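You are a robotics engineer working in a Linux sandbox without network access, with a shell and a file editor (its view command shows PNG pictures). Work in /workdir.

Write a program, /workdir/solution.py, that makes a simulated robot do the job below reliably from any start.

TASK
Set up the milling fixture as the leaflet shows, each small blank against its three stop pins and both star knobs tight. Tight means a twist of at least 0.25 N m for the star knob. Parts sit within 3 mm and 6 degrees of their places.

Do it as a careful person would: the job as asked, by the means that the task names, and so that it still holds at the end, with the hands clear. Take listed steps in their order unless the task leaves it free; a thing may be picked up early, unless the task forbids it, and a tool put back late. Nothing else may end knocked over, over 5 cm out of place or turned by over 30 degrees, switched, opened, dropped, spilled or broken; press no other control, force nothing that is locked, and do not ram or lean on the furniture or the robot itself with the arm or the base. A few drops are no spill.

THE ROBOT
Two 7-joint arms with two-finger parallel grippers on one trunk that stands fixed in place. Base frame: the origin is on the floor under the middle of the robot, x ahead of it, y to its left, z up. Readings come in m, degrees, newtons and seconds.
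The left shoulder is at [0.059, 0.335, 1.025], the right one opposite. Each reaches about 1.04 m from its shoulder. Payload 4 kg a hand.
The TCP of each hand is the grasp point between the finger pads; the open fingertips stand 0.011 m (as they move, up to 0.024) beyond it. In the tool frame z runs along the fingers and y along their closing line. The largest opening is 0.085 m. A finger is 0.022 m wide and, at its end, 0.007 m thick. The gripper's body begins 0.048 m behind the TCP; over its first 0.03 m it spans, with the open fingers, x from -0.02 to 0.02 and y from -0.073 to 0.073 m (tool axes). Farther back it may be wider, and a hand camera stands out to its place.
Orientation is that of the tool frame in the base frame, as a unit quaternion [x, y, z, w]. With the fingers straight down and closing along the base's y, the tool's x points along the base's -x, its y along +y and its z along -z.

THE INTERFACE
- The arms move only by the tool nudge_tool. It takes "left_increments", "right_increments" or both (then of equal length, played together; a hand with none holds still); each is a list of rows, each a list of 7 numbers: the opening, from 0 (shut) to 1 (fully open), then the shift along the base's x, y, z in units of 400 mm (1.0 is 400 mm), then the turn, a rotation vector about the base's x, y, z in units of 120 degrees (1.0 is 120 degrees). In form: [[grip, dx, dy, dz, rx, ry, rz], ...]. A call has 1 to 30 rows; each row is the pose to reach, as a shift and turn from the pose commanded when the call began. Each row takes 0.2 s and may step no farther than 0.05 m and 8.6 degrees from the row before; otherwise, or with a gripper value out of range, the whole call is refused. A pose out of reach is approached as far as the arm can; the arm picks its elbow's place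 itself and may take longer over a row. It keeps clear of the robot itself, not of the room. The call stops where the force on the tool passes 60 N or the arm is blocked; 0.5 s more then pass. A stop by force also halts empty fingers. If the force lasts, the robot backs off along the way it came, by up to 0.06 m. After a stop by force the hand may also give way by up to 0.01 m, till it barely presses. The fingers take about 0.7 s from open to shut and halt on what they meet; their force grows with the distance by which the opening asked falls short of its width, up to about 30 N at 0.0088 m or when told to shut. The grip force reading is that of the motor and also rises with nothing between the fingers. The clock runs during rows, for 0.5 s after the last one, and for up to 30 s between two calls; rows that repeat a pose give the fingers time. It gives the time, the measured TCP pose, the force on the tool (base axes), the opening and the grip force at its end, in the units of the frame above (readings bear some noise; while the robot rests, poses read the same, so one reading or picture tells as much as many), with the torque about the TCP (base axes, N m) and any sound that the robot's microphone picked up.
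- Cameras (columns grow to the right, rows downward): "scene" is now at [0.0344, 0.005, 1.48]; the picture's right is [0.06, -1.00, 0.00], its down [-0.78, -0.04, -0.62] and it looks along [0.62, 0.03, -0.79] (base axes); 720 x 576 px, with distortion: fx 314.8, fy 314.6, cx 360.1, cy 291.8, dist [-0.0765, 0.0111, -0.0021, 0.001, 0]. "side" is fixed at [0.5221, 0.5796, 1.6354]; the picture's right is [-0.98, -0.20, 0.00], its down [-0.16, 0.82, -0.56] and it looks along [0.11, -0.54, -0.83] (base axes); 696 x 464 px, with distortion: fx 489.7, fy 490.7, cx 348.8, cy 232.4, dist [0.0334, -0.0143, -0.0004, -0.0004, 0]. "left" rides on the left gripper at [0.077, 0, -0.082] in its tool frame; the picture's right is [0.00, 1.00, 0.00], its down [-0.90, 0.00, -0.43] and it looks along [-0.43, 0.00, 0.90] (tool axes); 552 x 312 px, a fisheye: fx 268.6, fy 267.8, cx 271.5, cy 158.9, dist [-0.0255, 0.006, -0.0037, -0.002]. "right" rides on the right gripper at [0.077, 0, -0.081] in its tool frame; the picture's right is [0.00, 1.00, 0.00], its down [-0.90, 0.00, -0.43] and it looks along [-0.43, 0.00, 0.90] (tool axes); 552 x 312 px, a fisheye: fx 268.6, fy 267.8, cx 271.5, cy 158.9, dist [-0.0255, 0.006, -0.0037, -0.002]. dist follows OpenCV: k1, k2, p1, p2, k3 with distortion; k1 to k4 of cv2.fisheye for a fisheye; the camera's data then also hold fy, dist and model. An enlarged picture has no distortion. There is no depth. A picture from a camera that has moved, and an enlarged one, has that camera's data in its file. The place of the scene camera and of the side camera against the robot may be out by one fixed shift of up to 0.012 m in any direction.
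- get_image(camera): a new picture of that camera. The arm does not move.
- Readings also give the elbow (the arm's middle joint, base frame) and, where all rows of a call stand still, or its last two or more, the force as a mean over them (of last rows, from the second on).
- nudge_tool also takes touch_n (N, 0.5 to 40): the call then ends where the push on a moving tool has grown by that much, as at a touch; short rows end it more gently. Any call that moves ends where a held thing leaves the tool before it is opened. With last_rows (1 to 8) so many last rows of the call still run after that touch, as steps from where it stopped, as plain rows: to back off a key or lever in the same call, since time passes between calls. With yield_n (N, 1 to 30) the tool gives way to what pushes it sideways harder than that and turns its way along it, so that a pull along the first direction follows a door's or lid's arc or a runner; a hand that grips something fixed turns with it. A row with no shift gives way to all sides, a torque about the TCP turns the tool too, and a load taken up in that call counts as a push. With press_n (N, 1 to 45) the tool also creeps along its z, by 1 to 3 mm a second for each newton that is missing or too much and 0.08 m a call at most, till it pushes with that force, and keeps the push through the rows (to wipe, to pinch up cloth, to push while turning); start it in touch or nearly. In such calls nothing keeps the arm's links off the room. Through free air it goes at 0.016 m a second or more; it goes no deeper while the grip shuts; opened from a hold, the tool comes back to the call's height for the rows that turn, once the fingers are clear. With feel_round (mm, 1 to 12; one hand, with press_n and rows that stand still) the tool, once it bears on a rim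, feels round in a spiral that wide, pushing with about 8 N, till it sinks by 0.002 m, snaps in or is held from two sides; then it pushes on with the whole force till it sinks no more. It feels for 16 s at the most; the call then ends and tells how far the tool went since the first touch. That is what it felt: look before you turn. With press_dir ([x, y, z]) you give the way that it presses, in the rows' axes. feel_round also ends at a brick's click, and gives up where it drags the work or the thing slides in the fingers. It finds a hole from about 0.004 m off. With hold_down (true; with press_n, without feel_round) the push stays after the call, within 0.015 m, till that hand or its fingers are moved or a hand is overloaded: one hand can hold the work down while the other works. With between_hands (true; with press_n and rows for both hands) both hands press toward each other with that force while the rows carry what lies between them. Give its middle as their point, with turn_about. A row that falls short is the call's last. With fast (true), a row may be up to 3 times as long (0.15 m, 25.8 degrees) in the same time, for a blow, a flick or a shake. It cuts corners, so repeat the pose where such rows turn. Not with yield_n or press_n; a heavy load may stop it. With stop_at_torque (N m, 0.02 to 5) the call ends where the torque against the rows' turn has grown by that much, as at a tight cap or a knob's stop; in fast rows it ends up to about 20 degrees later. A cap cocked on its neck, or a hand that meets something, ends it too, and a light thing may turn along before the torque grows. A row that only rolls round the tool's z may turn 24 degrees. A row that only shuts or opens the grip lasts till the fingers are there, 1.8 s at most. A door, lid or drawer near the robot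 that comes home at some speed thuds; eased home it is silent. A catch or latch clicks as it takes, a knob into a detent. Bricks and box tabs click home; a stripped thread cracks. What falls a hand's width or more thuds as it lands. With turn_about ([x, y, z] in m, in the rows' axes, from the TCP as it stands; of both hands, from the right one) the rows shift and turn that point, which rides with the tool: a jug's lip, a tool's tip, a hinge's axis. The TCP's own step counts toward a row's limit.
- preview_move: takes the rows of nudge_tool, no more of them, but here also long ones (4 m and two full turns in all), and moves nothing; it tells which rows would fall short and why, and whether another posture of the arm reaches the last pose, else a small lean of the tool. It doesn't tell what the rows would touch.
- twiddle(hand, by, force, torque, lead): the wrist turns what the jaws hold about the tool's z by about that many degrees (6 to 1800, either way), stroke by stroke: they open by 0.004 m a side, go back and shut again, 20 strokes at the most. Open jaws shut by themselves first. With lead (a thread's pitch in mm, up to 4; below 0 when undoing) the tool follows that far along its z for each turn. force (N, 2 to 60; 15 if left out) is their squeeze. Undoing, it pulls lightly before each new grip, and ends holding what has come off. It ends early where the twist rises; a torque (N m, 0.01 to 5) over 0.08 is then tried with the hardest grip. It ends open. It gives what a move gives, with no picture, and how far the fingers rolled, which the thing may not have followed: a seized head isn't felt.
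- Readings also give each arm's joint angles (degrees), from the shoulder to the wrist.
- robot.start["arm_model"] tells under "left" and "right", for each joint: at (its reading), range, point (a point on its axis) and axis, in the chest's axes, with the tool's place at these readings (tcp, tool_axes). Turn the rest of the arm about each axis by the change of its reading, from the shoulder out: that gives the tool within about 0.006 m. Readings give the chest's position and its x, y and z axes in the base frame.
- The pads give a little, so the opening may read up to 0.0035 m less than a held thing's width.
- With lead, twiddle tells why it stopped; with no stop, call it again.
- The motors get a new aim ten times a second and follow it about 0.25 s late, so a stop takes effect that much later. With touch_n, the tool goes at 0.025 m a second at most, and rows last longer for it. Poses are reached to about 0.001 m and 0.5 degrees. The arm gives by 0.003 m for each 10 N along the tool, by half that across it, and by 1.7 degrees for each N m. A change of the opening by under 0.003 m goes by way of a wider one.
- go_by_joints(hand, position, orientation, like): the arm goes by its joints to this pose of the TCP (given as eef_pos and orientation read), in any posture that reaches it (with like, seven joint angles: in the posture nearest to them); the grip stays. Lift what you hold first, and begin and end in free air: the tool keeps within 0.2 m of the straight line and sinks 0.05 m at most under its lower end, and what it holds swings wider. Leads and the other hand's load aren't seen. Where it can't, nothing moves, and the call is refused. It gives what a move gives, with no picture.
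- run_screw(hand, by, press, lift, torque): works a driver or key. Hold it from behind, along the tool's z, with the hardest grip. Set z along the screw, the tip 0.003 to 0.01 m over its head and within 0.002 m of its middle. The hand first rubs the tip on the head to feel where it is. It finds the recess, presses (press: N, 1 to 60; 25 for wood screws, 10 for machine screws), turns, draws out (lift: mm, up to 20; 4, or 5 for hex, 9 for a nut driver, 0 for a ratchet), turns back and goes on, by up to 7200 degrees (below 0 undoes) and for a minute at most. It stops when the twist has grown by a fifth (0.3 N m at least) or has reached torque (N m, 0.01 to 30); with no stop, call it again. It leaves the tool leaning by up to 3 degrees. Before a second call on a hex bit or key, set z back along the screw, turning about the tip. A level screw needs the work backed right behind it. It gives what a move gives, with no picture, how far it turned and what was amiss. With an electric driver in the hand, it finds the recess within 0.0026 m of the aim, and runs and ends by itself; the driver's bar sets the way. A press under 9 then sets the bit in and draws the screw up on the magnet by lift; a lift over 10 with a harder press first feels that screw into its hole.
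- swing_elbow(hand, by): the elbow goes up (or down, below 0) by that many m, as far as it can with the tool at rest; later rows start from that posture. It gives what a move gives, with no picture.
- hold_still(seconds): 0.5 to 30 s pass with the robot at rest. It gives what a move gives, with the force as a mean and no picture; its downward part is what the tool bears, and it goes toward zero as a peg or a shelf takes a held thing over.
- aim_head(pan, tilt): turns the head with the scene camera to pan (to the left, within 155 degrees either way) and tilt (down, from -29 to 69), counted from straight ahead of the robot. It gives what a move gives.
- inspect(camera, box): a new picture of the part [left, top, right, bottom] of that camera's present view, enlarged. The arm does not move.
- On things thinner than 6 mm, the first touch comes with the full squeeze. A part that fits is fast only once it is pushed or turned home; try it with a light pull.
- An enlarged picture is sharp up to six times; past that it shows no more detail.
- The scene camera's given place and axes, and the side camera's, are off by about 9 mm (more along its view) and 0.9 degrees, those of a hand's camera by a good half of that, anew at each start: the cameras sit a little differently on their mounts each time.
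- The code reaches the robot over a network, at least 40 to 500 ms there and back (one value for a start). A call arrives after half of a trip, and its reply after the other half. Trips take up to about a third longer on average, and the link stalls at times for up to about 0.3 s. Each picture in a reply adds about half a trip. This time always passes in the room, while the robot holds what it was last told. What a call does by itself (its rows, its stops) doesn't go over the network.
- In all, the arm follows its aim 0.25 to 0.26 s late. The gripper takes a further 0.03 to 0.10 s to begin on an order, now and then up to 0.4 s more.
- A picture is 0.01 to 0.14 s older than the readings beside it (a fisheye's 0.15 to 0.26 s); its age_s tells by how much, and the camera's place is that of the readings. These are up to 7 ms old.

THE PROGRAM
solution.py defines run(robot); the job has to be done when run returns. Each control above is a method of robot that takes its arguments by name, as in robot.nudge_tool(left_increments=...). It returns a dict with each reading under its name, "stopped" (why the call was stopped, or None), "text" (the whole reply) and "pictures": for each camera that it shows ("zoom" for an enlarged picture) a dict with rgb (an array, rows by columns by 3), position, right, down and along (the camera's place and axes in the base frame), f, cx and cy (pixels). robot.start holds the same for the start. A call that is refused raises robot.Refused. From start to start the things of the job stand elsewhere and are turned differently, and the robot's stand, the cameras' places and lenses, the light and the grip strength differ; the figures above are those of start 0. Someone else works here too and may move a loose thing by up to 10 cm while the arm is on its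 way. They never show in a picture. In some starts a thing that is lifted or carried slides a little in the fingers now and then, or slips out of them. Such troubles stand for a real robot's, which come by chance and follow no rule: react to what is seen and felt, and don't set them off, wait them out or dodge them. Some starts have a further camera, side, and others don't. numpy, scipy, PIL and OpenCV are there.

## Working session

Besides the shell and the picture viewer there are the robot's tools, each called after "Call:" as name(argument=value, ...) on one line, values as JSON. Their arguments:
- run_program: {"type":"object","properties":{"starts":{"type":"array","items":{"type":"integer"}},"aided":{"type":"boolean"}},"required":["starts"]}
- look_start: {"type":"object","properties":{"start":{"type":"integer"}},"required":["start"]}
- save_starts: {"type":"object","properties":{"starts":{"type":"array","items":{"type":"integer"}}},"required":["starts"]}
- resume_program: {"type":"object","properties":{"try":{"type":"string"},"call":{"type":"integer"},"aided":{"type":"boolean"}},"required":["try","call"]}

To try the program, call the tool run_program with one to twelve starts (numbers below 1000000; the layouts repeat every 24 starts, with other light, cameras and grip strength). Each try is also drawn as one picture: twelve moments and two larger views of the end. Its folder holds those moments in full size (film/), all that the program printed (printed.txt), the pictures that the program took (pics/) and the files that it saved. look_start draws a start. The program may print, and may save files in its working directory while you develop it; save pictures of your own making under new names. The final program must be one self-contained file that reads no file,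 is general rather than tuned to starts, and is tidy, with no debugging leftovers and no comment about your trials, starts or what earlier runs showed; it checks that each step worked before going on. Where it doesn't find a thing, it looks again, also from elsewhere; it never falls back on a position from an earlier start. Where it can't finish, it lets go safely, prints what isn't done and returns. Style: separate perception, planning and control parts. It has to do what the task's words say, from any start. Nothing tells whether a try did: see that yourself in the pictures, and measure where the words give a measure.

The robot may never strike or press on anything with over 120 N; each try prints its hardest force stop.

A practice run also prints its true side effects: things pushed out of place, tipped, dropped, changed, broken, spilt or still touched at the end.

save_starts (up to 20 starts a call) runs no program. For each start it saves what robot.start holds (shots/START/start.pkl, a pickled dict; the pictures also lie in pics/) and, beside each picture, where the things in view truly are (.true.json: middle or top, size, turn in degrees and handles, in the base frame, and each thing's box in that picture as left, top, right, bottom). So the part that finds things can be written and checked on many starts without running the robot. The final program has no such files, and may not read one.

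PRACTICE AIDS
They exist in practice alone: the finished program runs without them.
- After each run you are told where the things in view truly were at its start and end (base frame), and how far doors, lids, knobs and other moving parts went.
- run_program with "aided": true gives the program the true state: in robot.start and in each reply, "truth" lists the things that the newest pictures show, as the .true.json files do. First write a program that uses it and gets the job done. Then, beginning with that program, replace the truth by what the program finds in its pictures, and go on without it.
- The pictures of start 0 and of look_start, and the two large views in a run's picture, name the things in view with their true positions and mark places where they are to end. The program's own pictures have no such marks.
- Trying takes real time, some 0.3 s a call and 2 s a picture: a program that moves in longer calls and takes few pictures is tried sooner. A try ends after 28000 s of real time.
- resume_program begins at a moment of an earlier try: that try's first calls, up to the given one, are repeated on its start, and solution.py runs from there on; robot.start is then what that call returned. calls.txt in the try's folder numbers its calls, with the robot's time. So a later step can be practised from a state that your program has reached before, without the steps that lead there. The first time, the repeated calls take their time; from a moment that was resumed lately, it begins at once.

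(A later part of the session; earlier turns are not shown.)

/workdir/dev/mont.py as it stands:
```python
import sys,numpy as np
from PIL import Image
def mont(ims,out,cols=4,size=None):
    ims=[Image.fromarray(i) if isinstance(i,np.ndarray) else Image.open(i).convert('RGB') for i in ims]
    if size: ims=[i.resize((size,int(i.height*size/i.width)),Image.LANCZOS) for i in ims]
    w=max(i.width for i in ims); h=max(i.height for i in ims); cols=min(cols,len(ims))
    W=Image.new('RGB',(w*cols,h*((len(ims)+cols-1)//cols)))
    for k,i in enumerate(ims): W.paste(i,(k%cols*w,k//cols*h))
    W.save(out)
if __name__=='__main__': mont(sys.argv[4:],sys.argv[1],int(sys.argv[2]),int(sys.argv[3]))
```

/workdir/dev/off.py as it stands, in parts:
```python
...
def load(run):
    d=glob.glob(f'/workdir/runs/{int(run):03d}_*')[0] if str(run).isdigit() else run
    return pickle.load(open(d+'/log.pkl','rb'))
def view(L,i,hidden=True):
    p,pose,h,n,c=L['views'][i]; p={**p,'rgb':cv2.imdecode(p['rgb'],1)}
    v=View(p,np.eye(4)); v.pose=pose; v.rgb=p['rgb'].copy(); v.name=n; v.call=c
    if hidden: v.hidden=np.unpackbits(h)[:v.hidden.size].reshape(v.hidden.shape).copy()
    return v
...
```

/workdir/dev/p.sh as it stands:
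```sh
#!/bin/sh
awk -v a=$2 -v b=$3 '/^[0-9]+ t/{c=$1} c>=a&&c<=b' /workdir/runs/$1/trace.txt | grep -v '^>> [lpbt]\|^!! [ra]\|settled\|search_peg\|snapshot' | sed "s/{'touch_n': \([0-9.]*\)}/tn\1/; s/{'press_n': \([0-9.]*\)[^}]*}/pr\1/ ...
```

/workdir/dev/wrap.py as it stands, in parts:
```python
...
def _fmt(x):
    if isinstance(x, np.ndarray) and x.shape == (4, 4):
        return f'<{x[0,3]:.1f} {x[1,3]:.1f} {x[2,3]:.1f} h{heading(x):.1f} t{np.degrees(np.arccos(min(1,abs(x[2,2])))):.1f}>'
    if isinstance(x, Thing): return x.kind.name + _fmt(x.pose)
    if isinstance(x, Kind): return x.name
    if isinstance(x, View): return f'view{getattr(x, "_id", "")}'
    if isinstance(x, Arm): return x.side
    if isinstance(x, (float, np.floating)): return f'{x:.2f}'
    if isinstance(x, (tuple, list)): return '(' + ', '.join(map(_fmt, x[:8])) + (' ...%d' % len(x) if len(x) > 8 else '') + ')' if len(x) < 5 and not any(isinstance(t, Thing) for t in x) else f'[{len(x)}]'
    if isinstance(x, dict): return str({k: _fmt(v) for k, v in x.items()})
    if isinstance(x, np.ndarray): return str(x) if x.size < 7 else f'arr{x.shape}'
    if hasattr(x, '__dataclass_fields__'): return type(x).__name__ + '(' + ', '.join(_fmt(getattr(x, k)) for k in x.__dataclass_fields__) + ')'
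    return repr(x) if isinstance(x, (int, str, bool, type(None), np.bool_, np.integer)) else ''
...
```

```bash
cd /workdir/dev; sed -i 's/if len(x) < 5 and not any(isinstance(t, Thing) for t in x) else/if len(x) < 5 and (isinstance(x, tuple) or not any(isinstance(t, Thing) for t in x)) else/' wrap.py; ./p.sh 032_start122 316 368 200 | grep -v "^>> \(take\|seat\|fit\)" | cut -c1-190
```

```text
316 r n5 g51 d[ 0. 0. 35.] <728.9 83.1 838.6 h0.3 t21.9> F [-0. 0. 0.3] T [0.0, 0.02, 0.0] w50.6/0 
 = registered [-0.2 -0.2]
 = locate view76 small blank<725.7 84.3 776.5 h-179.9 t0.0> 3.00 -> (<725.5 83.7 776.6 h-179.7 t0.0>, 0.98) 0.0s
 = press_on_pins small blank<725.5 83.7 776.6 h-179.7 t0.0> <725.0 39.6 765.0 h0.1 t0.0> -> [ 0.5 0.2 -0.1] 0.0s
!! seat_blank Trouble the small blank does not lie snug against its pins
!! fit Trouble the small blank does not lie snug against its pins
>> empty_hands
318 r n21 g51 d[-228.9 -534.2 160.5] <501.3 -449.7 1000.9 h-15.2 t15.1> F [-0.8 -0.2 0.1] T [0.0, 0.0, -0.02] w50.6/0 q [-10, 12, 5, 102, -2, 49, 2] 
 survey (view77, view78) rack<598.6 -218.7 740.0 h104.1 t0.0> rack<606.7 292.4 740.0 h98.7 t0.0> star knob<546.9 -83.7 740.0 h-26.0 t0.0> star knob<621.3 98.3 740.0 h40.6 t0.0> bridge clamp<
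 = locate view79 small blank<725.0 83.6 776.5 h0.1 t0.0> 3.00 -> (<725.3 83.6 776.5 h0.2 t0.0>, 1.00) 0.0s
 = locate view79 small blank<725.1 -4.4 776.5 h0.1 t0.0> 3.00 -> (<721.7 -1.4 776.5 h-5.9 t0.0>, 0.17) 0.0s
 = locate view79 small blank<725.1 -4.4 776.5 h0.1 t0.0> 10.00 -> (<720.7 -15.5 776.5 h-0.2 t0.0>, 0.42) 0.1s
 = locate view79 small blank<725.1 -4.4 776.5 h0.1 t0.0> 20.00 -> (<720.6 12.7 776.5 h-0.7 t0.0>, 0.43) 0.1s
>> advance [2]
>> grip Transfer('left', small blank<725.3 83.6 776.5 h0.2 t0.0>, <-0.9 -1.2 28.2 h0.0 t15.0>, 44, <725.0 83.6 776.5 h0.1 t0.0>, 0.94, 11) [52]
322 l n16 g55 d[ 224.4 -367.8 -160.3] <725.4 84.1 839.2 h0.2 t15.1> F [ 0.4 -0.4 -0.1] T [-0.03, 0.01, -0.01] w54.8/0 q [24, 55, 5, 58, 2, 52, -23] 
 = registered [ 0.4 -0.4]
 = locate view80 small blank<725.3 83.6 776.5 h0.2 t0.0> 7.00 -> (<725.7 83.8 776.4 h0.2 t0.0>, 0.95) 0.1s
324 l n9 g55 d[ 0.3 -0. -35. ] tn5.0 <725.1 83.7 804.3 h0.2 t15.1> F [ 0. -0.1 0.6] T [0.0, -0.01, 0.02] w54.8/0 
325 l n2 g55 d[-0.2 -0.9 0.2] <725.1 82.4 805.5 h0.2 t15.1> F [0. 0.4 0.4] T [0.04, 0.01, 0.0] w54.8/0 
326 l n2 g55 d[-0.2 0.2 -0.7] <725.0 82.7 804.2 h0.2 t15.1> F [ 0.8 -0.7 -0.3] T [0.01, 0.02, -0.01] w54.8/0 
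327 l n3 g0 d[0. 0. 0.] <725.1 82.8 804.6 h0.4 t14.8> F [-0. 0. -0.2] T [0.0, -0.05, -0.01] w43.8/31 
 truth small blank [0.725, 0.083, 0.786] yaw -90.0 tilt 0 
>> slide <724.2 82.8 776.5 h0.1 t0.0>
 = registered [ 0.3 -0.1]
 = locate view81 small blank<725.7 83.9 776.5 h0.3 t0.0> 3.00 -> (<725.5 82.7 776.4 h0.2 t0.0>, 0.96) 0.0s
329 l n5 g0 d[-1.1 0.1 -0. ] <722.9 81.9 804.9 h0.4 t14.8> F [0. 0.4 0.3] T [-0.02, -0.12, -0.03] w43.8/31 
 truth small blank [0.723, 0.082, 0.786] yaw -90.0 tilt 0 
330 l n5 g0 d[0.7 0.8 0. ] <724.6 82.6 804.6 h-0.2 t14.9> F [-0.2 -0.9 0.1] T [-0.03, -0.07, -0.05] w43.8/31 
331 l n4 g0 d[-0.7 0.2 0. ] <723.6 83.0 804.8 h0.2 t14.9> F [0.6 0.3 0.1] T [0.03, -0.09, 0.02] w43.8/30 
>> slide <725.7 84.3 776.5 h0.1 t0.0>
 = registered [0.3 0. ]
 = locate view82 small blank<724.0 83.0 776.5 h0.1 t0.0> 3.00 -> (<723.8 82.8 776.4 h0.2 t0.0>, 0.91) 0.0s
333 l n5 g0 d[1.5 1.2 0. ] <724.5 83.6 804.8 h0.3 t14.9> F [-0.5 -0.6 -0.1] T [-0.02, -0.07, -0.04] w43.8/30 
334 l n5 g0 d[ 0.8 0.8 -0. ] <725.6 84.4 804.6 h0.3 t15.1> F [-0.4 -0.9 1.8] T [-0.03, -0.07, 0.02] w43.8/31 
>> slide <725.7 84.3 776.5 h0.1 t0.0>
 = registered [ 0.5 -0.2]
 = locate view83 small blank<725.9 84.1 776.5 h0.2 t0.0> 3.00 -> (<725.9 84.4 776.5 h0.0 t0.0>, 0.93) 0.0s
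336 l n3 g51 d[0. 0. 0.] <725.4 84.8 804.2 h0.3 t14.9> F [ 0.1 -0.2 0.5] T [0.02, 0.0, 0.0] w51.6/0 
337 l n5 g51 d[ 0. 0. 35.] <725.7 84.9 838.9 h0.3 t15.1> F [-0.1 -0.1 0.1] T [-0.02, 0.0, -0.01] w51.6/0 
 = registered [ 0.7 -0.1]
 = locate view84 small blank<725.7 84.3 776.5 h0.1 t0.0> 3.00 -> (<726.0 84.3 776.4 h0.1 t0.0>, 0.97) 0.0s
 = press_on_pins small blank<726.0 84.3 776.4 h0.1 t0.0> <725.0 39.6 765.0 h0.1 t0.0> -> [1. 0.8 0.7] 0.0s
339 l n16 g51 d[-225.7 365.1 160.6] <500.6 451.1 1000.3 h15.1 t14.8> F [-0.3 0.6 -0.1] T [0.0, 0.01, -0.03] w51.6/0 q [-8, 12, 8, 102, -3, 49, 3] 
 survey (view85, view86) rack<598.6 -218.6 740.0 h104.1 t0.0> rack<606.7 292.4 740.0 h98.7 t0.0> star knob<546.8 -83.7 740.0 h-26.1 t0.0> star knob<621.3 98.3 740.0 h40.7 t0.0> bridge clamp<
 = locate view87 small blank<725.0 83.6 776.5 h0.1 t0.0> 3.00 -> (<725.6 84.1 776.5 h0.1 t0.0>, 1.00) 0.0s
 = locate view87 small blank<725.1 -4.4 776.5 h0.1 t0.0> 3.00 -> (<721.7 -1.4 776.5 h-5.9 t0.0>, 0.21) 0.0s
 = locate view87 small blank<725.1 -4.4 776.5 h0.1 t0.0> 10.00 -> (<720.8 -15.3 776.5 h-0.4 t0.0>, 0.42) 0.1s
 = locate view87 small blank<725.1 -4.4 776.5 h0.1 t0.0> 20.00 -> (<720.6 12.9 776.5 h-0.9 t0.0>, 0.43) 0.1s
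>> advance [1]
>> drag_clear small blank<725.1 -4.4 776.5 h0.1 t0.0>
 = plan_drag [1] small blank<725.1 -4.4 776.5 h0.1 t0.0> [52] -> Transfer('left', small blank<772.0 183.1 740.0 h-1.4 t0.0>, <4.3 0.1 46.5 h1.4 t15.0>, 10, <772.0 208.1 740.0 h-1.4 t0.0>, 0.
>> drag Transfer('left', small blank<772.0 183.1 740.0 h-1.4 t0.0>, <4.3 0.1 46.5 h1.4 t15.0>, 10, <772.0 208.1 740.0 h-1.4 t0.0>, 0.94, 0) [52]
343 l n16 g10 d[ 276.2 -267.1 -183.6] <776.2 182.5 816.0 h-0.1 t15.1> F [ 0.3 -0.4 -0.2] T [-0.01, -0.03, -0.03] w10.3/0 q [14, 59, 4, 53, 0, 52, -12] 
 = locate view88 small blank<772.0 183.1 740.0 h-1.4 t0.0> 7.00 -> (<772.1 182.6 740.0 h-1.5 t0.0>, 0.92) 0.1s
345 l n7 g10 d[ 0.1 -0.4 -29.9] tn4.0 <776.0 183.0 786.4 h-0.1 t15.1> F [-0.4 0.3 0.1] T [0.01, 0.0, 0.01] w10.3/0 
346 l n5 g10 d[0. 0. 0.] pr8.0 <777.6 182.4 786.2 h-0.1 t15.3> F [-2.2 0.5 5.9] T [0.04, 0.11, -0.01] w10.3/0 
347 l n9 g10 d[ 0. 25. 0.] pr8.0 <779.4 207.8 786.2 h0.0 t15.6> F [0.4 0.1 7.8] T [-0.01, 0.06, 0.0] w10.3/0 
 truth small blank [0.775, 0.208, 0.75] yaw -91.0 tilt 0 
348 l n4 g10 d[ 0. 0. 30.] <776.1 207.1 808.7 h-0.1 t15.1> F [-0.2 -0.3 -0.1] T [-0.02, 0.04, -0.01] w10.3/0 
 truth small blank [0.773, 0.208, 0.75] yaw -91.0 tilt 0 
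349 l n14 g10 d[-276.1 242.9 191.3] <501.1 450.0 999.6 h14.9 t14.7> F [-0.3 0.5 0.5] T [0.0, 0.05, 0.0] w10.3/0 q [-10, 13, 6, 102, -2, 49, 3] 
 survey (view89, view90) rack<598.6 -218.7 740.0 h104.1 t0.0> rack<606.7 292.4 740.0 h98.7 t0.0> star knob<546.8 -83.7 740.0 h-26.2 t0.0> star knob<621.3 98.3 740.0 h40.4 t0.0> bridge clamp<
 = locate view91 small blank<725.1 -4.4 776.5 h0.1 t0.0> 3.00 -> (<722.0 -1.5 776.5 h-5.9 t0.0>, 0.19) 0.0s
 = locate view91 small blank<725.1 -4.4 776.5 h0.1 t0.0> 10.00 -> (<720.7 -15.3 776.5 h-0.4 t0.0>, 0.41) 0.1s
 = locate view91 small blank<725.1 -4.4 776.5 h0.1 t0.0> 20.00 -> (<720.6 12.9 776.5 h-0.8 t0.0>, 0.43) 0.1s
>> advance [1]
>> grip Transfer('left', small blank<773.3 208.0 740.0 h-0.9 t0.0>, <0.3 0.0 28.2 h0.0 t15.0>, 44, <725.1 -4.4 776.5 h0.1 t0.0>, 1.63, 10) [52]
353 l n14 g54 d[ 273.4 -242. -196.7] <773.7 207.4 802.7 h-1.0 t14.8> F [ 0.4 -0.3 -0.2] T [-0.02, 0.02, 0.03] w53.9/0 q [11, 59, 2, 56, 0, 49, -9] 
 = locate view92 small blank<773.3 208.0 740.0 h-0.9 t0.0> 7.00 -> (<773.5 207.9 740.0 h-0.8 t0.0>, 1.00) 0.1s
355 l n9 g54 d[ 0.2 0. -34.9] tn5.0 <774.3 208.3 768.2 h-1.0 t14.8> F [ 0.2 -0.1 -0.1] T [-0.01, -0.01, -0.02] w53.9/0 
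356 l n3 g0 d[0. 0. 0.] <774.4 208.1 768.7 h-1.2 t14.9> F [-0.4 0.2 1.2] T [-0.07, -0.03, -0.01] w44.0/30 
357 l n3 g0 d[0. 0. 8.] <773.8 208.5 775.0 h-1.1 t14.8> F [ 0.7 -0.3 -2.4] T [0.04, 0.02, -0.01] w44.0/30 
 truth small blank [0.773, 0.209, 0.757] yaw -91.0 tilt 0 
358 l n14 g0 d[ -50.5 -209.9 57.9] <722.8 -2.6 834.1 h0.0 t14.8> F [ 0.2 0.1 -2.9] T [-0.02, 0.01, 0.02] w44.0/30 q [31, 61, 6, 45, 1, 60, -29] 
 truth small blank [0.722, -0.003, 0.815] yaw -90.0 tilt 0 
359 l n3 g0 d[ 0. 0. -9.] tn4.0 <722.3 -1.8 825.0 h0.0 t14.8> F [ 0.5 0.1 -2.1] T [0.01, -0.04, -0.02] w44.0/31 
 truth small blank [0.721, -0.002, 0.806] yaw -90.0 tilt 0 
360 l n2 g0 d[ 0.9 -0.1 0.2] <723.4 -1.7 825.0 h0.0 t14.8> F [ 1. 0. -2.3] T [0.02, -0.02, -0.01] w44.0/31 
 truth small blank [0.722, -0.002, 0.807] yaw -90.0 tilt 0 
>> hover <722.5 -1.9 776.5 h0.1 t0.0>
>> slide <722.5 -1.9 796.3 h0.1 t0.0> 7.00
 = registered [ 0.4 -0.4]
 = locate view93 small blank<722.4 -1.8 796.3 h-0.0 t0.0> 7.00 -> (<723.2 -2.4 796.6 h0.2 t0.0>, 0.76) 0.1s
362 l n4 g0 d[-0.5 0.4 -0.3] <723.4 -0.9 824.8 h0.0 t14.8> F [-0.1 0. -2.3] T [-0.03, 0.01, -0.01] w44.0/30 
 truth small blank [0.722, -0.001, 0.806] yaw -90.0 tilt 0 
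363 l n4 g0 d[-0.5 -0.2 -0.3] <722.9 -1.7 823.7 h0.0 t14.8> F [-0.1 0.2 -2.1] T [-0.03, -0.01, 0.0] w44.0/30 
 truth small blank [0.722, -0.002, 0.805] yaw -90.0 tilt 0 
364 l n4 g0 d[-0.1 0.4 -0.3] <722.7 -0.9 824.2 h0.0 t14.8> F [ 0.1 -0.2 -2.2] T [0.01, 0.04, -0.01] w44.0/31 
365 l n11 g0 d[ 0. 0. -20.5] tn4.0 <723.2 -0.6 815.6 h0.0 t14.7> F [ 0.1 0.3 -1.8] T [0.03, 0.03, -0.02] w44.0/30 STOP touch 
 truth small blank [0.722, -0.001, 0.797] yaw -90.0 tilt 0 
366 l n7 g0 d[ 0. 0. -11.9] tn6.0 <723.4 -0.5 814.7 h-0.1 t14.9> F [-0.5 -0.8 -3.2] T [-0.05, -0.08, 0.03] w44.0/30 STOP touch 
 truth small blank [0.722, 0.0, 0.796] yaw -90.0 tilt 3 
 = lower 775.27 (4.00, 6.00) -> 11.04 0.0s
!! seat_blank Trouble the small blank did not come down on its buttons
!! fit Trouble the small blank did not come down on its buttons
>> empty_hands
367 l n3 g0 d[0. 0. 8.] <723.4 -0.2 823.4 h-0.1 t14.9> F [ 0.1 -0.2 -1.9] T [0.03, -0.04, 0.0] w44.0/31 
 truth small blank [0.722, 0.0, 0.805] yaw -90.0 tilt 3 
368 l n14 g0 d[ 50.3 209.3 -25.4] <773.1 208.9 797.6 h-1.7 t14.8> F [ 0.3 -0.3 -3. ] T [0.01, -0.02, -0.06] w44.0/31 q [11, 59, 2, 56, 0, 49, -9] 
 truth small blank [0.772, 0.209, 0.779] yaw -92.0 tilt 3 
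```

```bash
cd /workdir/dev; ./p.sh 032_start104 287 296 200; ./p.sh 032_start107 187 197 200
```

```text
287 l n6 g80 d[61.8 96.1 3.8] <546.6 -115.1 807.0 h-30.0 t32.1> F [ 0.6 0.5 -0.1] T [-0.02, 0.02, -0.02] w80.5/0 
 = locate_fallen (view83, view84, view85, view86) P [ 583.6 -136.3 745.8] [51] -> [2] 0.6s
 = search_fallen P -> P<573.0 -139.6 745.8 h16.2 t90.0> 0.9s
>> free_holes [4]
 = free_holes [4] -> [13] 0.0s
>> rescue P<573.0 -139.6 745.8 h16.2 t90.0> [4]
>> free_holes [4]
 = free_holes [4] -> [13] 0.0s
 = plan_rescue P<573.0 -139.6 745.8 h16.2 t90.0> [13] <725.0 40.5 764.8 h-0.0 t0.0> [51] -> None 0.6s
 = plan_sweep P<573.0 -139.6 745.8 h16.2 t90.0> [51] -> Transfer('right', P<573.0 -139.6 745.8 h16.2 t90.0>, <-22.3 8.6 -26.7 h105.6 t85.9>, 0, <615.4 -115.1 745.8 h16.2 t90.0>, 7.67, 0) 1.8s
289 l n20 g80 d[-47.3 565.4 191. ] <499.7 451.6 1001.0 h14.9 t15.2> F [-0.2 0.6 0.3] T [0.0, 0.0, -0.02] w80.5/0 q [16, 14, 40, 104, -14, 50, 14] 
290 lgo_by_joints n1 g0 d[0 0 0] <499.9 450.4 1000.5 h15.0 t15.0> F [-0.4 -0.6 -0.3] T [-0.01, -0.02, 0.0] w80.5/0 q [-13, 12, 2, 102, -1, 49, 1] 
>> sweep Transfer('right', P<573.0 -139.6 745.8 h16.2 t90.0>, <-22.3 8.6 -26.7 h105.6 t85.9>, 0, <615.4 -115.1 745.8 h16.2 t90.0>, 7.67, 0) [52]
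291 r n16 g0 d[ 44.9 311.2 -201.8] <545.0 -139.4 797.4 h89.7 t14.8> F [ 0.2 0. -0.7] T [0.03, -0.01, 0.01] w0.1/23 q [-4, 47, -29, 94, 11, 38, 66] 
292 r n7 g0 d[ -0. 0.1 -29.9] tn4.0 <544.1 -137.8 768.3 h89.7 t14.8> F [ 0.9 -0.6 -0.3] T [0.0, 0.01, 0.02] w0.1/23 
293 r n14 g0 d[42.6 24.4 -0. ] tn3.0 <586.9 -114.5 767.6 h90.2 t14.8> F [0.1 0.8 0.5] T [-0.01, -0.01, -0.03] w0.1/23 q [-1, 54, -27, 84, 12, 41, 66] 
294 r n4 g0 d[ 0. 0. 30.] <587.3 -114.3 798.7 h90.2 t14.9> F [ 0.4 -0.7 0.9] T [0.02, 0.01, 0.0] w0.1/23 
 = rescue P<573.0 -139.6 745.8 h16.2 t90.0> [4] -> True 2.5s
295 r n17 g0 d[ -87.3 -335.7 201.9] <500.3 -450.9 1000.6 h-15.1 t15.3> F [-0. -0.9 0.4] T [0.06, 0.03, 0.03] w0.1/22 q [-14, 12, 1, 103, 0, 49, 0] 
 survey (view87, view88) rack<629.7 265.0 739.8 h106.9 t0.0> rack<601.5 -207.6 739.8 h106.0 t0.0> star knob<623.9 146.8 739.8 h28.8 t0.0> star knob<610.1 -75.1 739.8 h-33.9 t0.0> bridge clamp<826.7 -2
>> advance [4]
>> search_fallen P
 = spot_fallen view87 P <725.0 40.5 764.8 h-0.0 t0.0> [51] -> ([ 583.6 -136.3 745.8]) 0.1s

187 l n8 g80 d[62.1 95.4 2.4] <759.0 127.1 844.2 h-29.9 t20.0> F [-0. 0.1 -0.4] T [0.02, 0.01, -0.01] w80.0/0 
 = locate_fallen (view56, view57, view58, view59) P [783.2 112.8 772.3] [51] -> [2] 0.6s
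 = search_fallen P -> P<782.2 104.8 771.8 h82.9 t90.0> 0.9s
>> free_holes [6]
 = free_holes [6] -> [13] 0.0s
>> rescue P<782.2 104.8 771.8 h82.9 t90.0> [6]
>> free_holes [6]
 = free_holes [6] -> [13] 0.0s
 = plan_rescue P<782.2 104.8 771.8 h82.9 t90.0> [13] <724.9 40.7 765.8 h-0.0 t0.0> [51] -> None 0.6s
 = plan_sweep P<782.2 104.8 771.8 h82.9 t90.0> [51] -> Transfer('left', P<782.2 104.8 771.8 h82.9 t90.0>, <-21.2 25.2 27.9 h-135.4 t74.6>, 0, <809.2 72.6 771.8 h82.9 t90.0>, 1.61, 0) 0.0s
>> sweep Transfer('left', P<782.2 104.8 771.8 h82.9 t90.0>, <-21.2 25.2 27.9 h-135.4 t74.6>, 0, <809.2 72.6 771.8 h82.9 t90.0>, 1.61, 0) [52]
189 l n6 g0 d[ 1.5 8.9 -20.3] <761.3 135.3 823.7 h-30.2 t42.7> F [ 0.1 -0.4 -0. ] T [0.0, 0.02, -0.02] w0.0/29 
190 l n8 g0 d[ -0.1 0. -30.1] tn4.0 <760.3 136.2 792.8 h-30.2 t42.7> F [-0.1 0. 0. ] T [-0.03, 0.03, -0.01] w0.0/29 
191 l n12 g0 d[ 27.1 -32.3 0. ] tn3.0 <787.6 103.3 792.0 h-30.2 t42.7> F [0.4 0.6 0.3] T [0.02, -0.01, -0.03] w0.0/30 
 truth P [0.846, 0.075, 0.748] yaw 15.0 tilt 96 
192 l n4 g0 d[ 0. 0. 30.] <787.5 103.5 822.7 h-29.7 t43.0> F [-0.5 0.2 -0.5] T [-0.03, 0.02, -0.02] w0.0/29 
 truth P [0.874, 0.085, 0.746] yaw 16.0 tilt 90 
 = rescue P<782.2 104.8 771.8 h82.9 t90.0> [6] -> True 0.6s
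193 l n16 g0 d[-287.7 346.6 177.2] <498.3 449.5 997.8 h15.0 t15.1> F [-0.4 0.3 0.4] T [0.0, 0.02, -0.02] w0.0/29 q [-1, 12, 17, 104, -6, 49, 6] 
194 lgo_by_joints n1 g0 d[0 0 0] <500.2 450.0 999.7 h15.0 t15.1> F [ 0.6 0.3 -0.3] T [0.0, 0.02, -0.01] w0.0/29 q [-13, 12, 2, 103, -1, 49, 1] 
 survey (view60, view61) rack<584.3 292.8 740.8 h97.3 t0.0> rack<640.0 -213.3 740.8 h117.1 t0.0> star knob<556.4 -46.1 740.8 h-26.7 t0.0> star knob<576.2 144.6 740.8 h-16.4 t0.0> bridge clamp<811.1 -2
>> advance [6]
>> search_fallen P
 = spot_fallen view60 P <724.9 40.7 765.8 h-0.0 t0.0> [51] -> () 0.1s
 = spot_fallen view61 P <724.9 40.7 765.8 h-0.0 t0.0> [51] -> ([1044.9 458.5 746.8]) 0.1s
```

```bash
cd /workdir/dev; cat off.py | head -60; grep -n "truth \(rest\|stop\)" ../runs/032_start122/trace.txt | tail -22 | cut -c1-140; grep -n "^\(24[0-9]\|25[0-9]\|26[0-5]\) t" ../runs/032_start122/trace.txt | cut -c1-170
```

```text
"""offline helpers"""
import sys,glob,pickle; sys.path.insert(0,'/workdir/dev')
import core; from core import *
from mont import mont
np.set_printoptions(precision=2,suppress=True,linewidth=200)
def load(run):
    d=glob.glob(f'/workdir/runs/{int(run):03d}_*')[0] if str(run).isdigit() else run
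    return pickle.load(open(d+'/log.pkl','rb'))
def view(L,i,hidden=True):
    p,pose,h,n,c=L['views'][i]; p={**p,'rgb':cv2.imdecode(p['rgb'],1)}
    v=View(p,np.eye(4)); v.pose=pose; v.rgb=p['rgb'].copy(); v.name=n; v.call=c
    if hidden: v.hidden=np.unpackbits(h)[:v.hidden.size].reshape(v.hidden.shape).copy()
    return v
def draw(v,things,col=(255,0,255),r=0):
    for t in things:
        if t.kind.hull is None: pts=rounded_box(t.kind.length,t.kind.width,1,0); cv2.polylines(v.rgb,[np.round(v.project(apply(t.pose,pts))).astype('i4')],True,(0,255,255)); continue
        for u in v.project(apply(t.pose,outline(v,t.kind,t.pose)[0])): cv2.circle(v.rgb,tuple(np.round(u).astype(int).tolist()),r,col,-1)
    return v.rgb
def edge_hidden(v):
    cv2.drawContours(v.rgb,cv2.findContours(v.hidden,cv2.RETR_LIST,cv2.CHAIN_APPROX_NONE)[0],-1,(0,200,255)); return v.rgb
def f(x): return f'<{x[0,3]:.1f} {x[1,3]:.1f} {x[2,3]:.1f} h{heading(x):.1f} t{np.degrees(np.arccos(np.clip(x[2,2],-1,1))):.1f}>'
489:      truth stop pin [0.688, -0.031, 0.8] yaw -49.0 tilt 0 
491:      truth stop pin [0.689, -0.033, 0.789] yaw -49.0 tilt 0 
495:      truth stop pin [0.689, -0.032, 0.775] yaw -49.0 tilt 0 
498:      truth stop pin [0.689, -0.032, 0.773] yaw -49.0 tilt 0 
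517:      truth stop pin [0.631, -0.258, 0.786] yaw -76.0 tilt 1 
519:      truth stop pin [0.781, -0.005, 0.797] yaw -60.0 tilt 1 
521:      truth stop pin [0.781, -0.004, 0.788] yaw -60.0 tilt 1 
525:      truth stop pin [0.781, -0.004, 0.773] yaw -60.0 tilt 1 
540:      truth stop pin [0.587, -0.268, 0.787] yaw -76.0 tilt 0 
542:      truth stop pin [0.76, -0.032, 0.798] yaw -75.0 tilt 0 
544:      truth stop pin [0.76, -0.033, 0.789] yaw -75.0 tilt 0 
548:      truth stop pin [0.759, -0.032, 0.782] yaw -75.0 tilt 0 
550:      truth stop pin [0.759, -0.032, 0.774] yaw -75.0 tilt 0 
598:      truth stop pin [0.782, 0.084, 0.773] yaw -45.0 tilt 4 
602:      truth rest button [0.755, 0.08, 0.764] yaw -106.0 tilt 0 
611:      truth stop pin [0.689, 0.113, 0.773] yaw -45.0 tilt 5 
612:      truth stop pin [0.759, 0.113, 0.773] yaw -45.0 tilt 3 
942:      truth rest button [0.664, 0.0, 0.775] yaw 139.0 tilt 180 
1003:      truth rest button [0.663, -0.003, 0.775] yaw 140.0 tilt 180 
1008:      truth rest button [0.659, -0.009, 0.775] yaw 150.0 tilt 180 
1050:      truth rest button [0.66, -0.011, 0.775] yaw 150.0 tilt 180 
1056:      truth rest button [0.654, -0.027, 0.775] yaw 167.0 tilt 180 
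466:242 t444.5 r  n10 g80 d[  19.8  171.4 -185.7]  <519.3 -279.3 812.9 h29.8 t24.8> F [-0.1  0.7 -0.3] T [-0.01, -0.02, 0.01] w80.3/0   
467:244 t446.5 r  n6 g80 d[  34.7 -111.2  -20.5]  <553.6 -389.4 793.6 h30.1 t50.3> F [ 0.3 -0.5  0. ] T [-0.01, -0.01, -0.01] w80.3/0   
468:246 t448.6 r  n6 g80 d[ 79.2 -85.8  20.6]  <635.0 -476.2 815.3 h30.2 t25.1> F [ 0.3 -0.5 -0. ] T [-0.03, -0.01, -0.03] w80.3/0   
469:248 t450.6 r  n6 g80 d[-51.8 101.6   2.5]  <583.9 -375.9 816.6 h30.1 t20.2> F [-0.3 -0.  -0.1] T [0.04, -0.01, 0.01] w80.3/0   
480:250 t454.3 r  n10 g28 d[33.4 17.1 -5.6]  <615.2 -357.1 811.4 h15.3 t30.1> F [0.4 0.  0.7] T [0.01, 0.0, -0.01] w27.7/0   
481:251 t457.1 r  n11 g28 d[  0.1  -0.  -43.5] {'touch_n': 5.0} <616.1 -357.1 768.7 h15.3 t30.1> F [0.6 0.  0.3] T [0.02, -0.02, 0.02] w27.7/0   
482:252 t458.1 r  n2 g28 d[-0.4 -0.2 -0.8]  <615.7 -358.0 766.7 h15.3 t30.1> F [ 0.3 -0.3 -0.9] T [-0.03, 0.02, 0.01] w27.7/0   
483:253 t459.1 r  n2 g28 d[-0.1  0.6  0.8]  <615.7 -356.9 768.0 h15.3 t30.1> F [0.5 0.3 0.5] T [0.02, 0.01, 0.02] w27.7/0   
484:254 t460.7 r  n3 g0 d[0. 0. 0.]  <615.7 -356.9 767.9 h15.3 t30.1> F [0.  0.2 0.1] T [0.06, 0.05, -0.02] w11.5/31   
486:255 t462.4 r  n5 g0 d[ 0.   0.  19.5]  <614.8 -356.4 787.9 h15.3 t30.1> F [-0.8  0.6  0.3] T [-0.01, 0.0, 0.0] w11.5/31   
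488:256 t466.9 r  n18 g0 d[ 54.8 313.4  24. ]  <669.3 -42.6 812.5 h30.5 t59.9> F [-0.3 -0.2 -0.5] T [0.0, 0.01, 0.01] w11.5/31 q [15, 54, -8, 113, 6, -46, 6]  
490:257 t468.3 r  n4 g0 d[ 0.1 -0.1 -9.2] {'touch_n': 4.0} <669.5 -43.9 802.2 h30.5 t59.9> F [-0.8 -0.3 -0.8] T [0.01, 0.01, 0.0] w11.5/31   
494:258 t470.6 r  n8 g0 d[  0.    0.  -14.3] {'touch_n': 5.0} <669.6 -43.4 787.6 h30.5 t59.9> F [ 0.7  0.4 -0.3] T [0.0, -0.02, -0.02] w11.5/31   
497:259 t472.0 r  n3 g18 d[0. 0. 0.]  <669.5 -43.4 787.7 h30.5 t59.9> F [-0.1 -0.1  0.1] T [-0.01, -0.03, 0.0] w18.5/0   
499:260 t473.8 r  n6 g18 d[ 0.   0.  43.5]  <669.6 -43.4 831.1 h30.5 t59.9> F [0.1 0.2 0.1] T [0.01, 0.01, 0.0] w18.5/0   
502:261 t477.6 r  n16 g18 d[-169.8 -406.5  168.6]  <500.7 -452.9 999.7 h-15.0 t14.9> F [-0.4 -0.4  0.4] T [0.0, -0.01, 0.01] w18.5/0 q [-5, 12, 12, 103, -4, 49, 4]  
511:265 t483.7 r  n12 g28 d[ 128.1  191.9 -161.4]  <628.4 -257.7 836.4 h14.1 t22.1> F [ 0.4 -0.1 -0.6] T [0.01, 0.02, -0.05] w27.4/0   
```

```bash
cd /workdir/dev; grep -n "truth rest\|snapshot\|search_fallen\|DROP\|>> fit" ../runs/032_start122/trace.txt | head -80 | cut -c1-170 | sed 's/rest button/B/g'
```

```text
3:      truth B [0.577, 0.335, 0.759] yaw -82.0 tilt 0 
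4:      truth B [0.583, 0.29, 0.759] yaw -82.0 tilt 0 
5:      truth B [0.59, 0.244, 0.759] yaw -82.0 tilt 0 
6:      truth B [0.622, 0.342, 0.759] yaw -82.0 tilt 0 
7:      truth B [0.629, 0.296, 0.759] yaw -82.0 tilt 0 
8:      truth B [0.635, 0.251, 0.759] yaw -82.0 tilt 0 
41:## snapshot 33 0 0
43:## snapshot 33 0 0
44:>> fit Transfer('right', B<590.8 244.3 758.3 h98.5 t0.0>, <-3.2 1.8 28.1 h-30.0 t22.0>, 16, <755.0 -0.4 765.0 h60.1 t0.0>, 1.31, 16) B<755.0 -0.4 7
55:      truth B [0.589, 0.243, 0.778] yaw -81.0 tilt 0 
57:      truth B [0.756, -0.002, 0.79] yaw -120.0 tilt 0 
59:      truth B [0.756, 0.0, 0.78] yaw -120.0 tilt 0 
63:      truth B [0.756, 0.0, 0.774] yaw -120.0 tilt 0 
67:      truth B [0.755, 0.0, 0.765] yaw -120.0 tilt 0 
73:## snapshot 47 0 1
74:>> fit Transfer('left', B<584.0 289.8 758.3 h98.5 t0.0>, <0.9 3.5 28.1 h-105.0 t22.0>, 16, <723.1 -14.4 765.0 h120.1 t0.0>, 1.26, 15) B<723.1 -14.4
88:      truth B [0.584, 0.289, 0.778] yaw -82.0 tilt 1 
89:## DROP row 2 of 17
99:## snapshot 61 1 0
101:>> search_fallen B
110:  = search_fallen  B -> B<583.5 289.3 758.6 h130.7 t0.0> 0.9s
113:## snapshot 69 1 0
114:>> fit Transfer('left', B<583.5 289.3 758.6 h130.7 t0.0>, <2.6 2.6 28.1 h-135.0 t22.0>, 16, <723.1 -14.4 765.0 h150.1 t0.0>, 1.26, 15) B<723.1 -14
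128:      truth B [0.724, -0.015, 0.787] yaw -74.0 tilt 0 
130:      truth B [0.724, -0.015, 0.778] yaw -74.0 tilt 0 
132:      truth B [0.724, -0.013, 0.78] yaw -74.0 tilt 0 
136:      truth B [0.723, -0.014, 0.765] yaw -74.0 tilt 0 
140:## snapshot 83 1 1
141:>> fit Transfer('left', B<636.3 251.0 758.3 h98.5 t0.0>, <0.9 3.5 28.1 h-105.0 t22.0>, 16, <689.0 -0.4 765.0 h120.1 t0.0>, 1.66, 15) B<689.0 -0.4 
152:      truth B [0.636, 0.251, 0.777] yaw -82.0 tilt 1 
153:## DROP row 4 of 15
155:      truth B [0.654, 0.218, 0.751] yaw 61.0 tilt 180 
165:## snapshot 95 2 0
167:>> search_fallen B
176:  = search_fallen  B -> B<654.2 218.7 742.4 h144.5 t0.0> 0.9s
191:      truth B [0.654, 0.219, 0.771] yaw 61.0 tilt 180 
193:      truth B [0.577, 0.291, 0.793] yaw 120.0 tilt 180 
195:      truth B [0.577, 0.291, 0.784] yaw 120.0 tilt 180 
199:      truth B [0.577, 0.29, 0.77] yaw 120.0 tilt 180 
208:## snapshot 119 2 0
210:## snapshot 119 2 0
211:>> fit Transfer('left', B<584.0 289.6 758.3 h98.5 t0.0>, <0.9 3.5 28.1 h-105.0 t22.0>, 16, <689.0 -0.4 765.0 h120.1 t0.0>, 1.66, 15) B<689.0 -0.4 
222:      truth B [0.578, 0.29, 0.789] yaw 120.0 tilt 180 
224:      truth B [0.691, 0.0, 0.799] yaw 141.0 tilt 180 
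226:      truth B [0.691, 0.0, 0.79] yaw 141.0 tilt 179 
231:      truth B [0.69, 0.0, 0.776] yaw 141.0 tilt 180 
235:## snapshot 131 2 1
236:>> fit Transfer('left', B<629.5 296.4 758.3 h98.5 t0.0>, <0.9 3.5 28.1 h-105.0 t22.0>, 16, <755.0 79.6 765.0 h75.1 t0.0>, 0.03, 15) B<755.0 79.6 7
246:      truth B [0.628, 0.295, 0.779] yaw -82.0 tilt 0 
248:      truth B [0.754, 0.081, 0.787] yaw -105.0 tilt 0 
250:      truth B [0.755, 0.08, 0.778] yaw -105.0 tilt 0 
252:      truth B [0.756, 0.08, 0.781] yaw -105.0 tilt 0 
257:      truth B [0.755, 0.08, 0.773] yaw -105.0 tilt 0 
259:      truth B [0.755, 0.08, 0.766] yaw -105.0 tilt 0 
263:## snapshot 144 2 2
264:>> fit Transfer('left', B<577.2 335.1 758.3 h98.5 t0.0>, <0.9 3.5 28.1 h-105.0 t22.0>, 16, <722.9 93.6 765.0 h75.1 t0.0>, 0.04, 16) B<722.9 93.6 7
274:      truth B [0.576, 0.334, 0.778] yaw -82.0 tilt 1 
276:      truth B [0.724, 0.092, 0.789] yaw -106.0 tilt 1 
278:      truth B [0.724, 0.093, 0.78] yaw -106.0 tilt 1 
283:      truth B [0.723, 0.094, 0.765] yaw -106.0 tilt 1 
287:## snapshot 155 2 3
288:>> fit Transfer('left', B<622.7 341.9 758.3 h98.5 t0.0>, <1.6 6.1 28.0 h-105.0 t29.0>, 16, <689.0 79.6 765.0 h90.1 t0.0>, 0.94, 16) B<689.0 79.6 7
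299:      truth B [0.622, 0.341, 0.779] yaw -81.0 tilt 0 
301:      truth B [0.69, 0.08, 0.789] yaw -90.0 tilt 0 
303:      truth B [0.689, 0.08, 0.78] yaw -90.0 tilt 0 
308:      truth B [0.689, 0.08, 0.773] yaw -90.0 tilt 0 
310:      truth B [0.689, 0.08, 0.765] yaw -90.0 tilt 0 
318:## snapshot 172 6 0
320:## snapshot 172 6 0
321:>> fit Transfer('right', stop pin<621.0 -212.6 758.3 h104.2 t0.0>, <0.0 6.9 36.8 h-90.0 t29.0>, 12, <781.0 83.7 765.0 h135.1 t0.0>, 1.06, 16) stop pin<781.0 83.7 765.
346:## snapshot 183 6 1
347:>> fit Transfer('left', stop pin<609.7 -168.0 758.3 h104.2 t0.0>, <6.6 1.8 36.8 h-165.0 t29.0>, 12, <758.9 111.6 765.0 h135.1 t0.0>, 0.82, 15) stop pin<758.9 111.6 76
374:## snapshot 197 6 2
375:>> fit Transfer('right', stop pin<576.4 -223.9 758.3 h104.2 t0.0>, <0.0 4.2 36.8 h-90.0 t22.0>, 12, <688.9 111.6 765.0 h135.1 t0.0>, 0.14, 16) stop pin<688.9 111.6 76
401:## snapshot 210 6 3
402:>> fit Transfer('right', stop pin<565.1 -179.3 758.3 h104.2 t0.0>, <0.0 4.2 36.8 h-90.0 t22.0>, 12, <781.1 -4.3 765.0 h120.1 t0.0>, 0.76, 16) stop pin<781.1 -4.3 765.
413:## DROP row 8 of 12
424:## snapshot 220 9 0
426:>> search_fallen stop pin
434:  = search_fallen  stop pin -> stop pin<776.3 -17.4 771.0 h22.3 t90.0> 1.0s
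```

```bash
cd /workdir/dev; cat fal.py; sed -n 167,176p ../runs/032_start122/trace.txt | cut -c1-250; sed -n 314,318p ../runs/032_start122/trace.txt | cut -c1-100
```

```text
"""fal.py RUN [k ...]: close views of fallen pegs with masks and fit"""
from off import *
import re
known={k.name:k for k in list(vars(core).values())[::-1] if isinstance(k,Kind)}
def unpack(items): return [Thing(known.get(n) or Kind(n,l,w,h,1),p) for n,l,w,h,p in items]
O=[]
for a in sys.argv[1:]:
    r,_,ks=a.partition(':'); d='/workdir/runs/'+r; L=load(d); T=open(d+'/trace.txt').read()
    for m in re.finditer(r'= locate_fallen \(view(\d+).*?\) ([a-z ]+) \[(.*?)\]',T):
        i=int(m[1])
        if ks and str(i) not in ks.split(','): continue
        kind=AS_FALLEN[known[m[2]]]; p=np.array(m[3].split(),float); vs=[view(L,i+k) for k in range(3 if int(r[:3])<19 else 4)]
        c=[c for c in L['snap'] if c<=vs[0].call]; things=fixture_things(L['plate'])+(sum([unpack(x) for x in L['snap'][max(c)].values()],[]) if c else [])
        core._dbg=[]; mini=core.minimize
        def mm(*a,**k): x=mini(*a,**k); core._dbg.append(x.fun); return x
        pm=core.colour_masks; M=[]
        def pp(v,*a): x=pm(v,*a); M.extend(zip(v,x)); return x
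        core.minimize=mm; core.colour_masks=pp; peg=locate_fallen(vs,kind,p,things)[0]; core.minimize=mini; core.colour_masks=pm
        print(r,i,peg and f(peg.pose),np.array(core._dbg))
        for v,mask in M:
            edge_hidden(v); cv2.drawContours(v.rgb,cv2.findContours(np.uint8(mask),0,1)[0],-1,(255,0,0),2)
            for s in kind.solids if peg else []: cv2.polylines(v.rgb,[cv2.convexHull(np.int32(v.project(apply(peg.pose,s))))],True,(0,255,0),2)
            cv2.putText(v.rgb,str(i),(5,50),0,2,(255,255,0),3); O.append(v.rgb)
mont(O,'/tmp/m0.png',8 if len(O)>12 else 4,200 if len(O)>12 else 330)
>> search_fallen rest button
  = spot_fallen view27 rest button <725.0 39.6 765.0 h0.1 t0.0> [51] -> () 0.1s
  = spot_fallen view28 rest button <725.0 39.6 765.0 h0.1 t0.0> [51] -> ([656.  218.9 748. ], [643.7  73.8 748. ]) 0.1s
96 t177.9 l  n12 g80 d[ 183.4 -116.2 -184. ]  <682.8 333.4 816.1 h-29.9 t24.9> F [ 0.4 -0.5 -0.3] T [-0.03, 0.02, -0.03] w79.5/0   
98 t180.3 l  n7 g80 d[-79.  -85.5 -20.6]  <604.8 247.4 794.5 h-29.9 t49.9> F [0.3 0.1 0.2] T [-0.01, 0.0, 0.02] w79.5/0   
100 t182.6 l  n7 g80 d[ -34.7 -111.2   20.8]  <570.5 135.9 816.4 h-30.2 t24.9> F [-0.6 -0.1 -0.2] T [-0.01, 0.02, 0.01] w79.5/0   
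102 t184.6 l  n6 g80 d[62.  95.7  2.6]  <632.5 231.8 819.0 h-29.9 t20.2> F [0.2 0.4 0.1] T [-0.02, 0.02, 0.01] w79.5/0   
  = settled rest button<654.8 218.4 742.4 h144.5 t6.4> [51] -> rest button<654.2 218.7 742.4 h144.5 t0.0> 0.0s
  = locate_fallen (view30, view31, view32, view33) rest button [656.  218.9 748. ] [51] -> [2] 0.5s
  = search_fallen  rest button -> rest button<654.2 218.7 742.4 h144.5 t0.0> 0.9s
>> take_stock [4]
169 t300.8 l  n17 g23 d[-182.5  368.3  180.5]  <499.7 450.1 1000.8 h15.0 t14.7> F [-0.5  0.2  0.3] T
  survey (view42, view43) rack<606.7 292.3 740.0 h98.7 t0.0> rack<598.7 -218.3 740.0 h104.2 t0.0> st
>> do_step [6]
## snapshot 172 6 0
```

```bash
cd /workdir/dev; python3 fal.py 032_start122:30 032_start104:83 032_start107:56; cat > /tmp/a.py <<'E'
from off import *
L=load('/workdir/runs/032_start122'); O=[view(L,44).rgb, view(L,36).rgb]
L=load('/workdir/runs/032_start107'); O+=[view(L,60).rgb, view(L,61).rgb]
mont(O,'/tmp/m1.png',2,700)
E
python3 - < /tmp/a.py
```

```text
032_start122 30 <654.2 218.7 742.4 h144.5 t0.0> [0.22 0.22 0.22 0.22 0.22 0.22 0.23 0.23]
032_start104 83 <573.0 -139.6 745.8 h16.2 t90.0> [0.11 0.15 0.1  0.15 0.11 0.11 0.61 0.15]
032_start107 56 <782.2 104.8 771.8 h82.9 t90.0> [0.11 0.17 0.11 0.17 0.11 0.71 0.88 0.16]
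```

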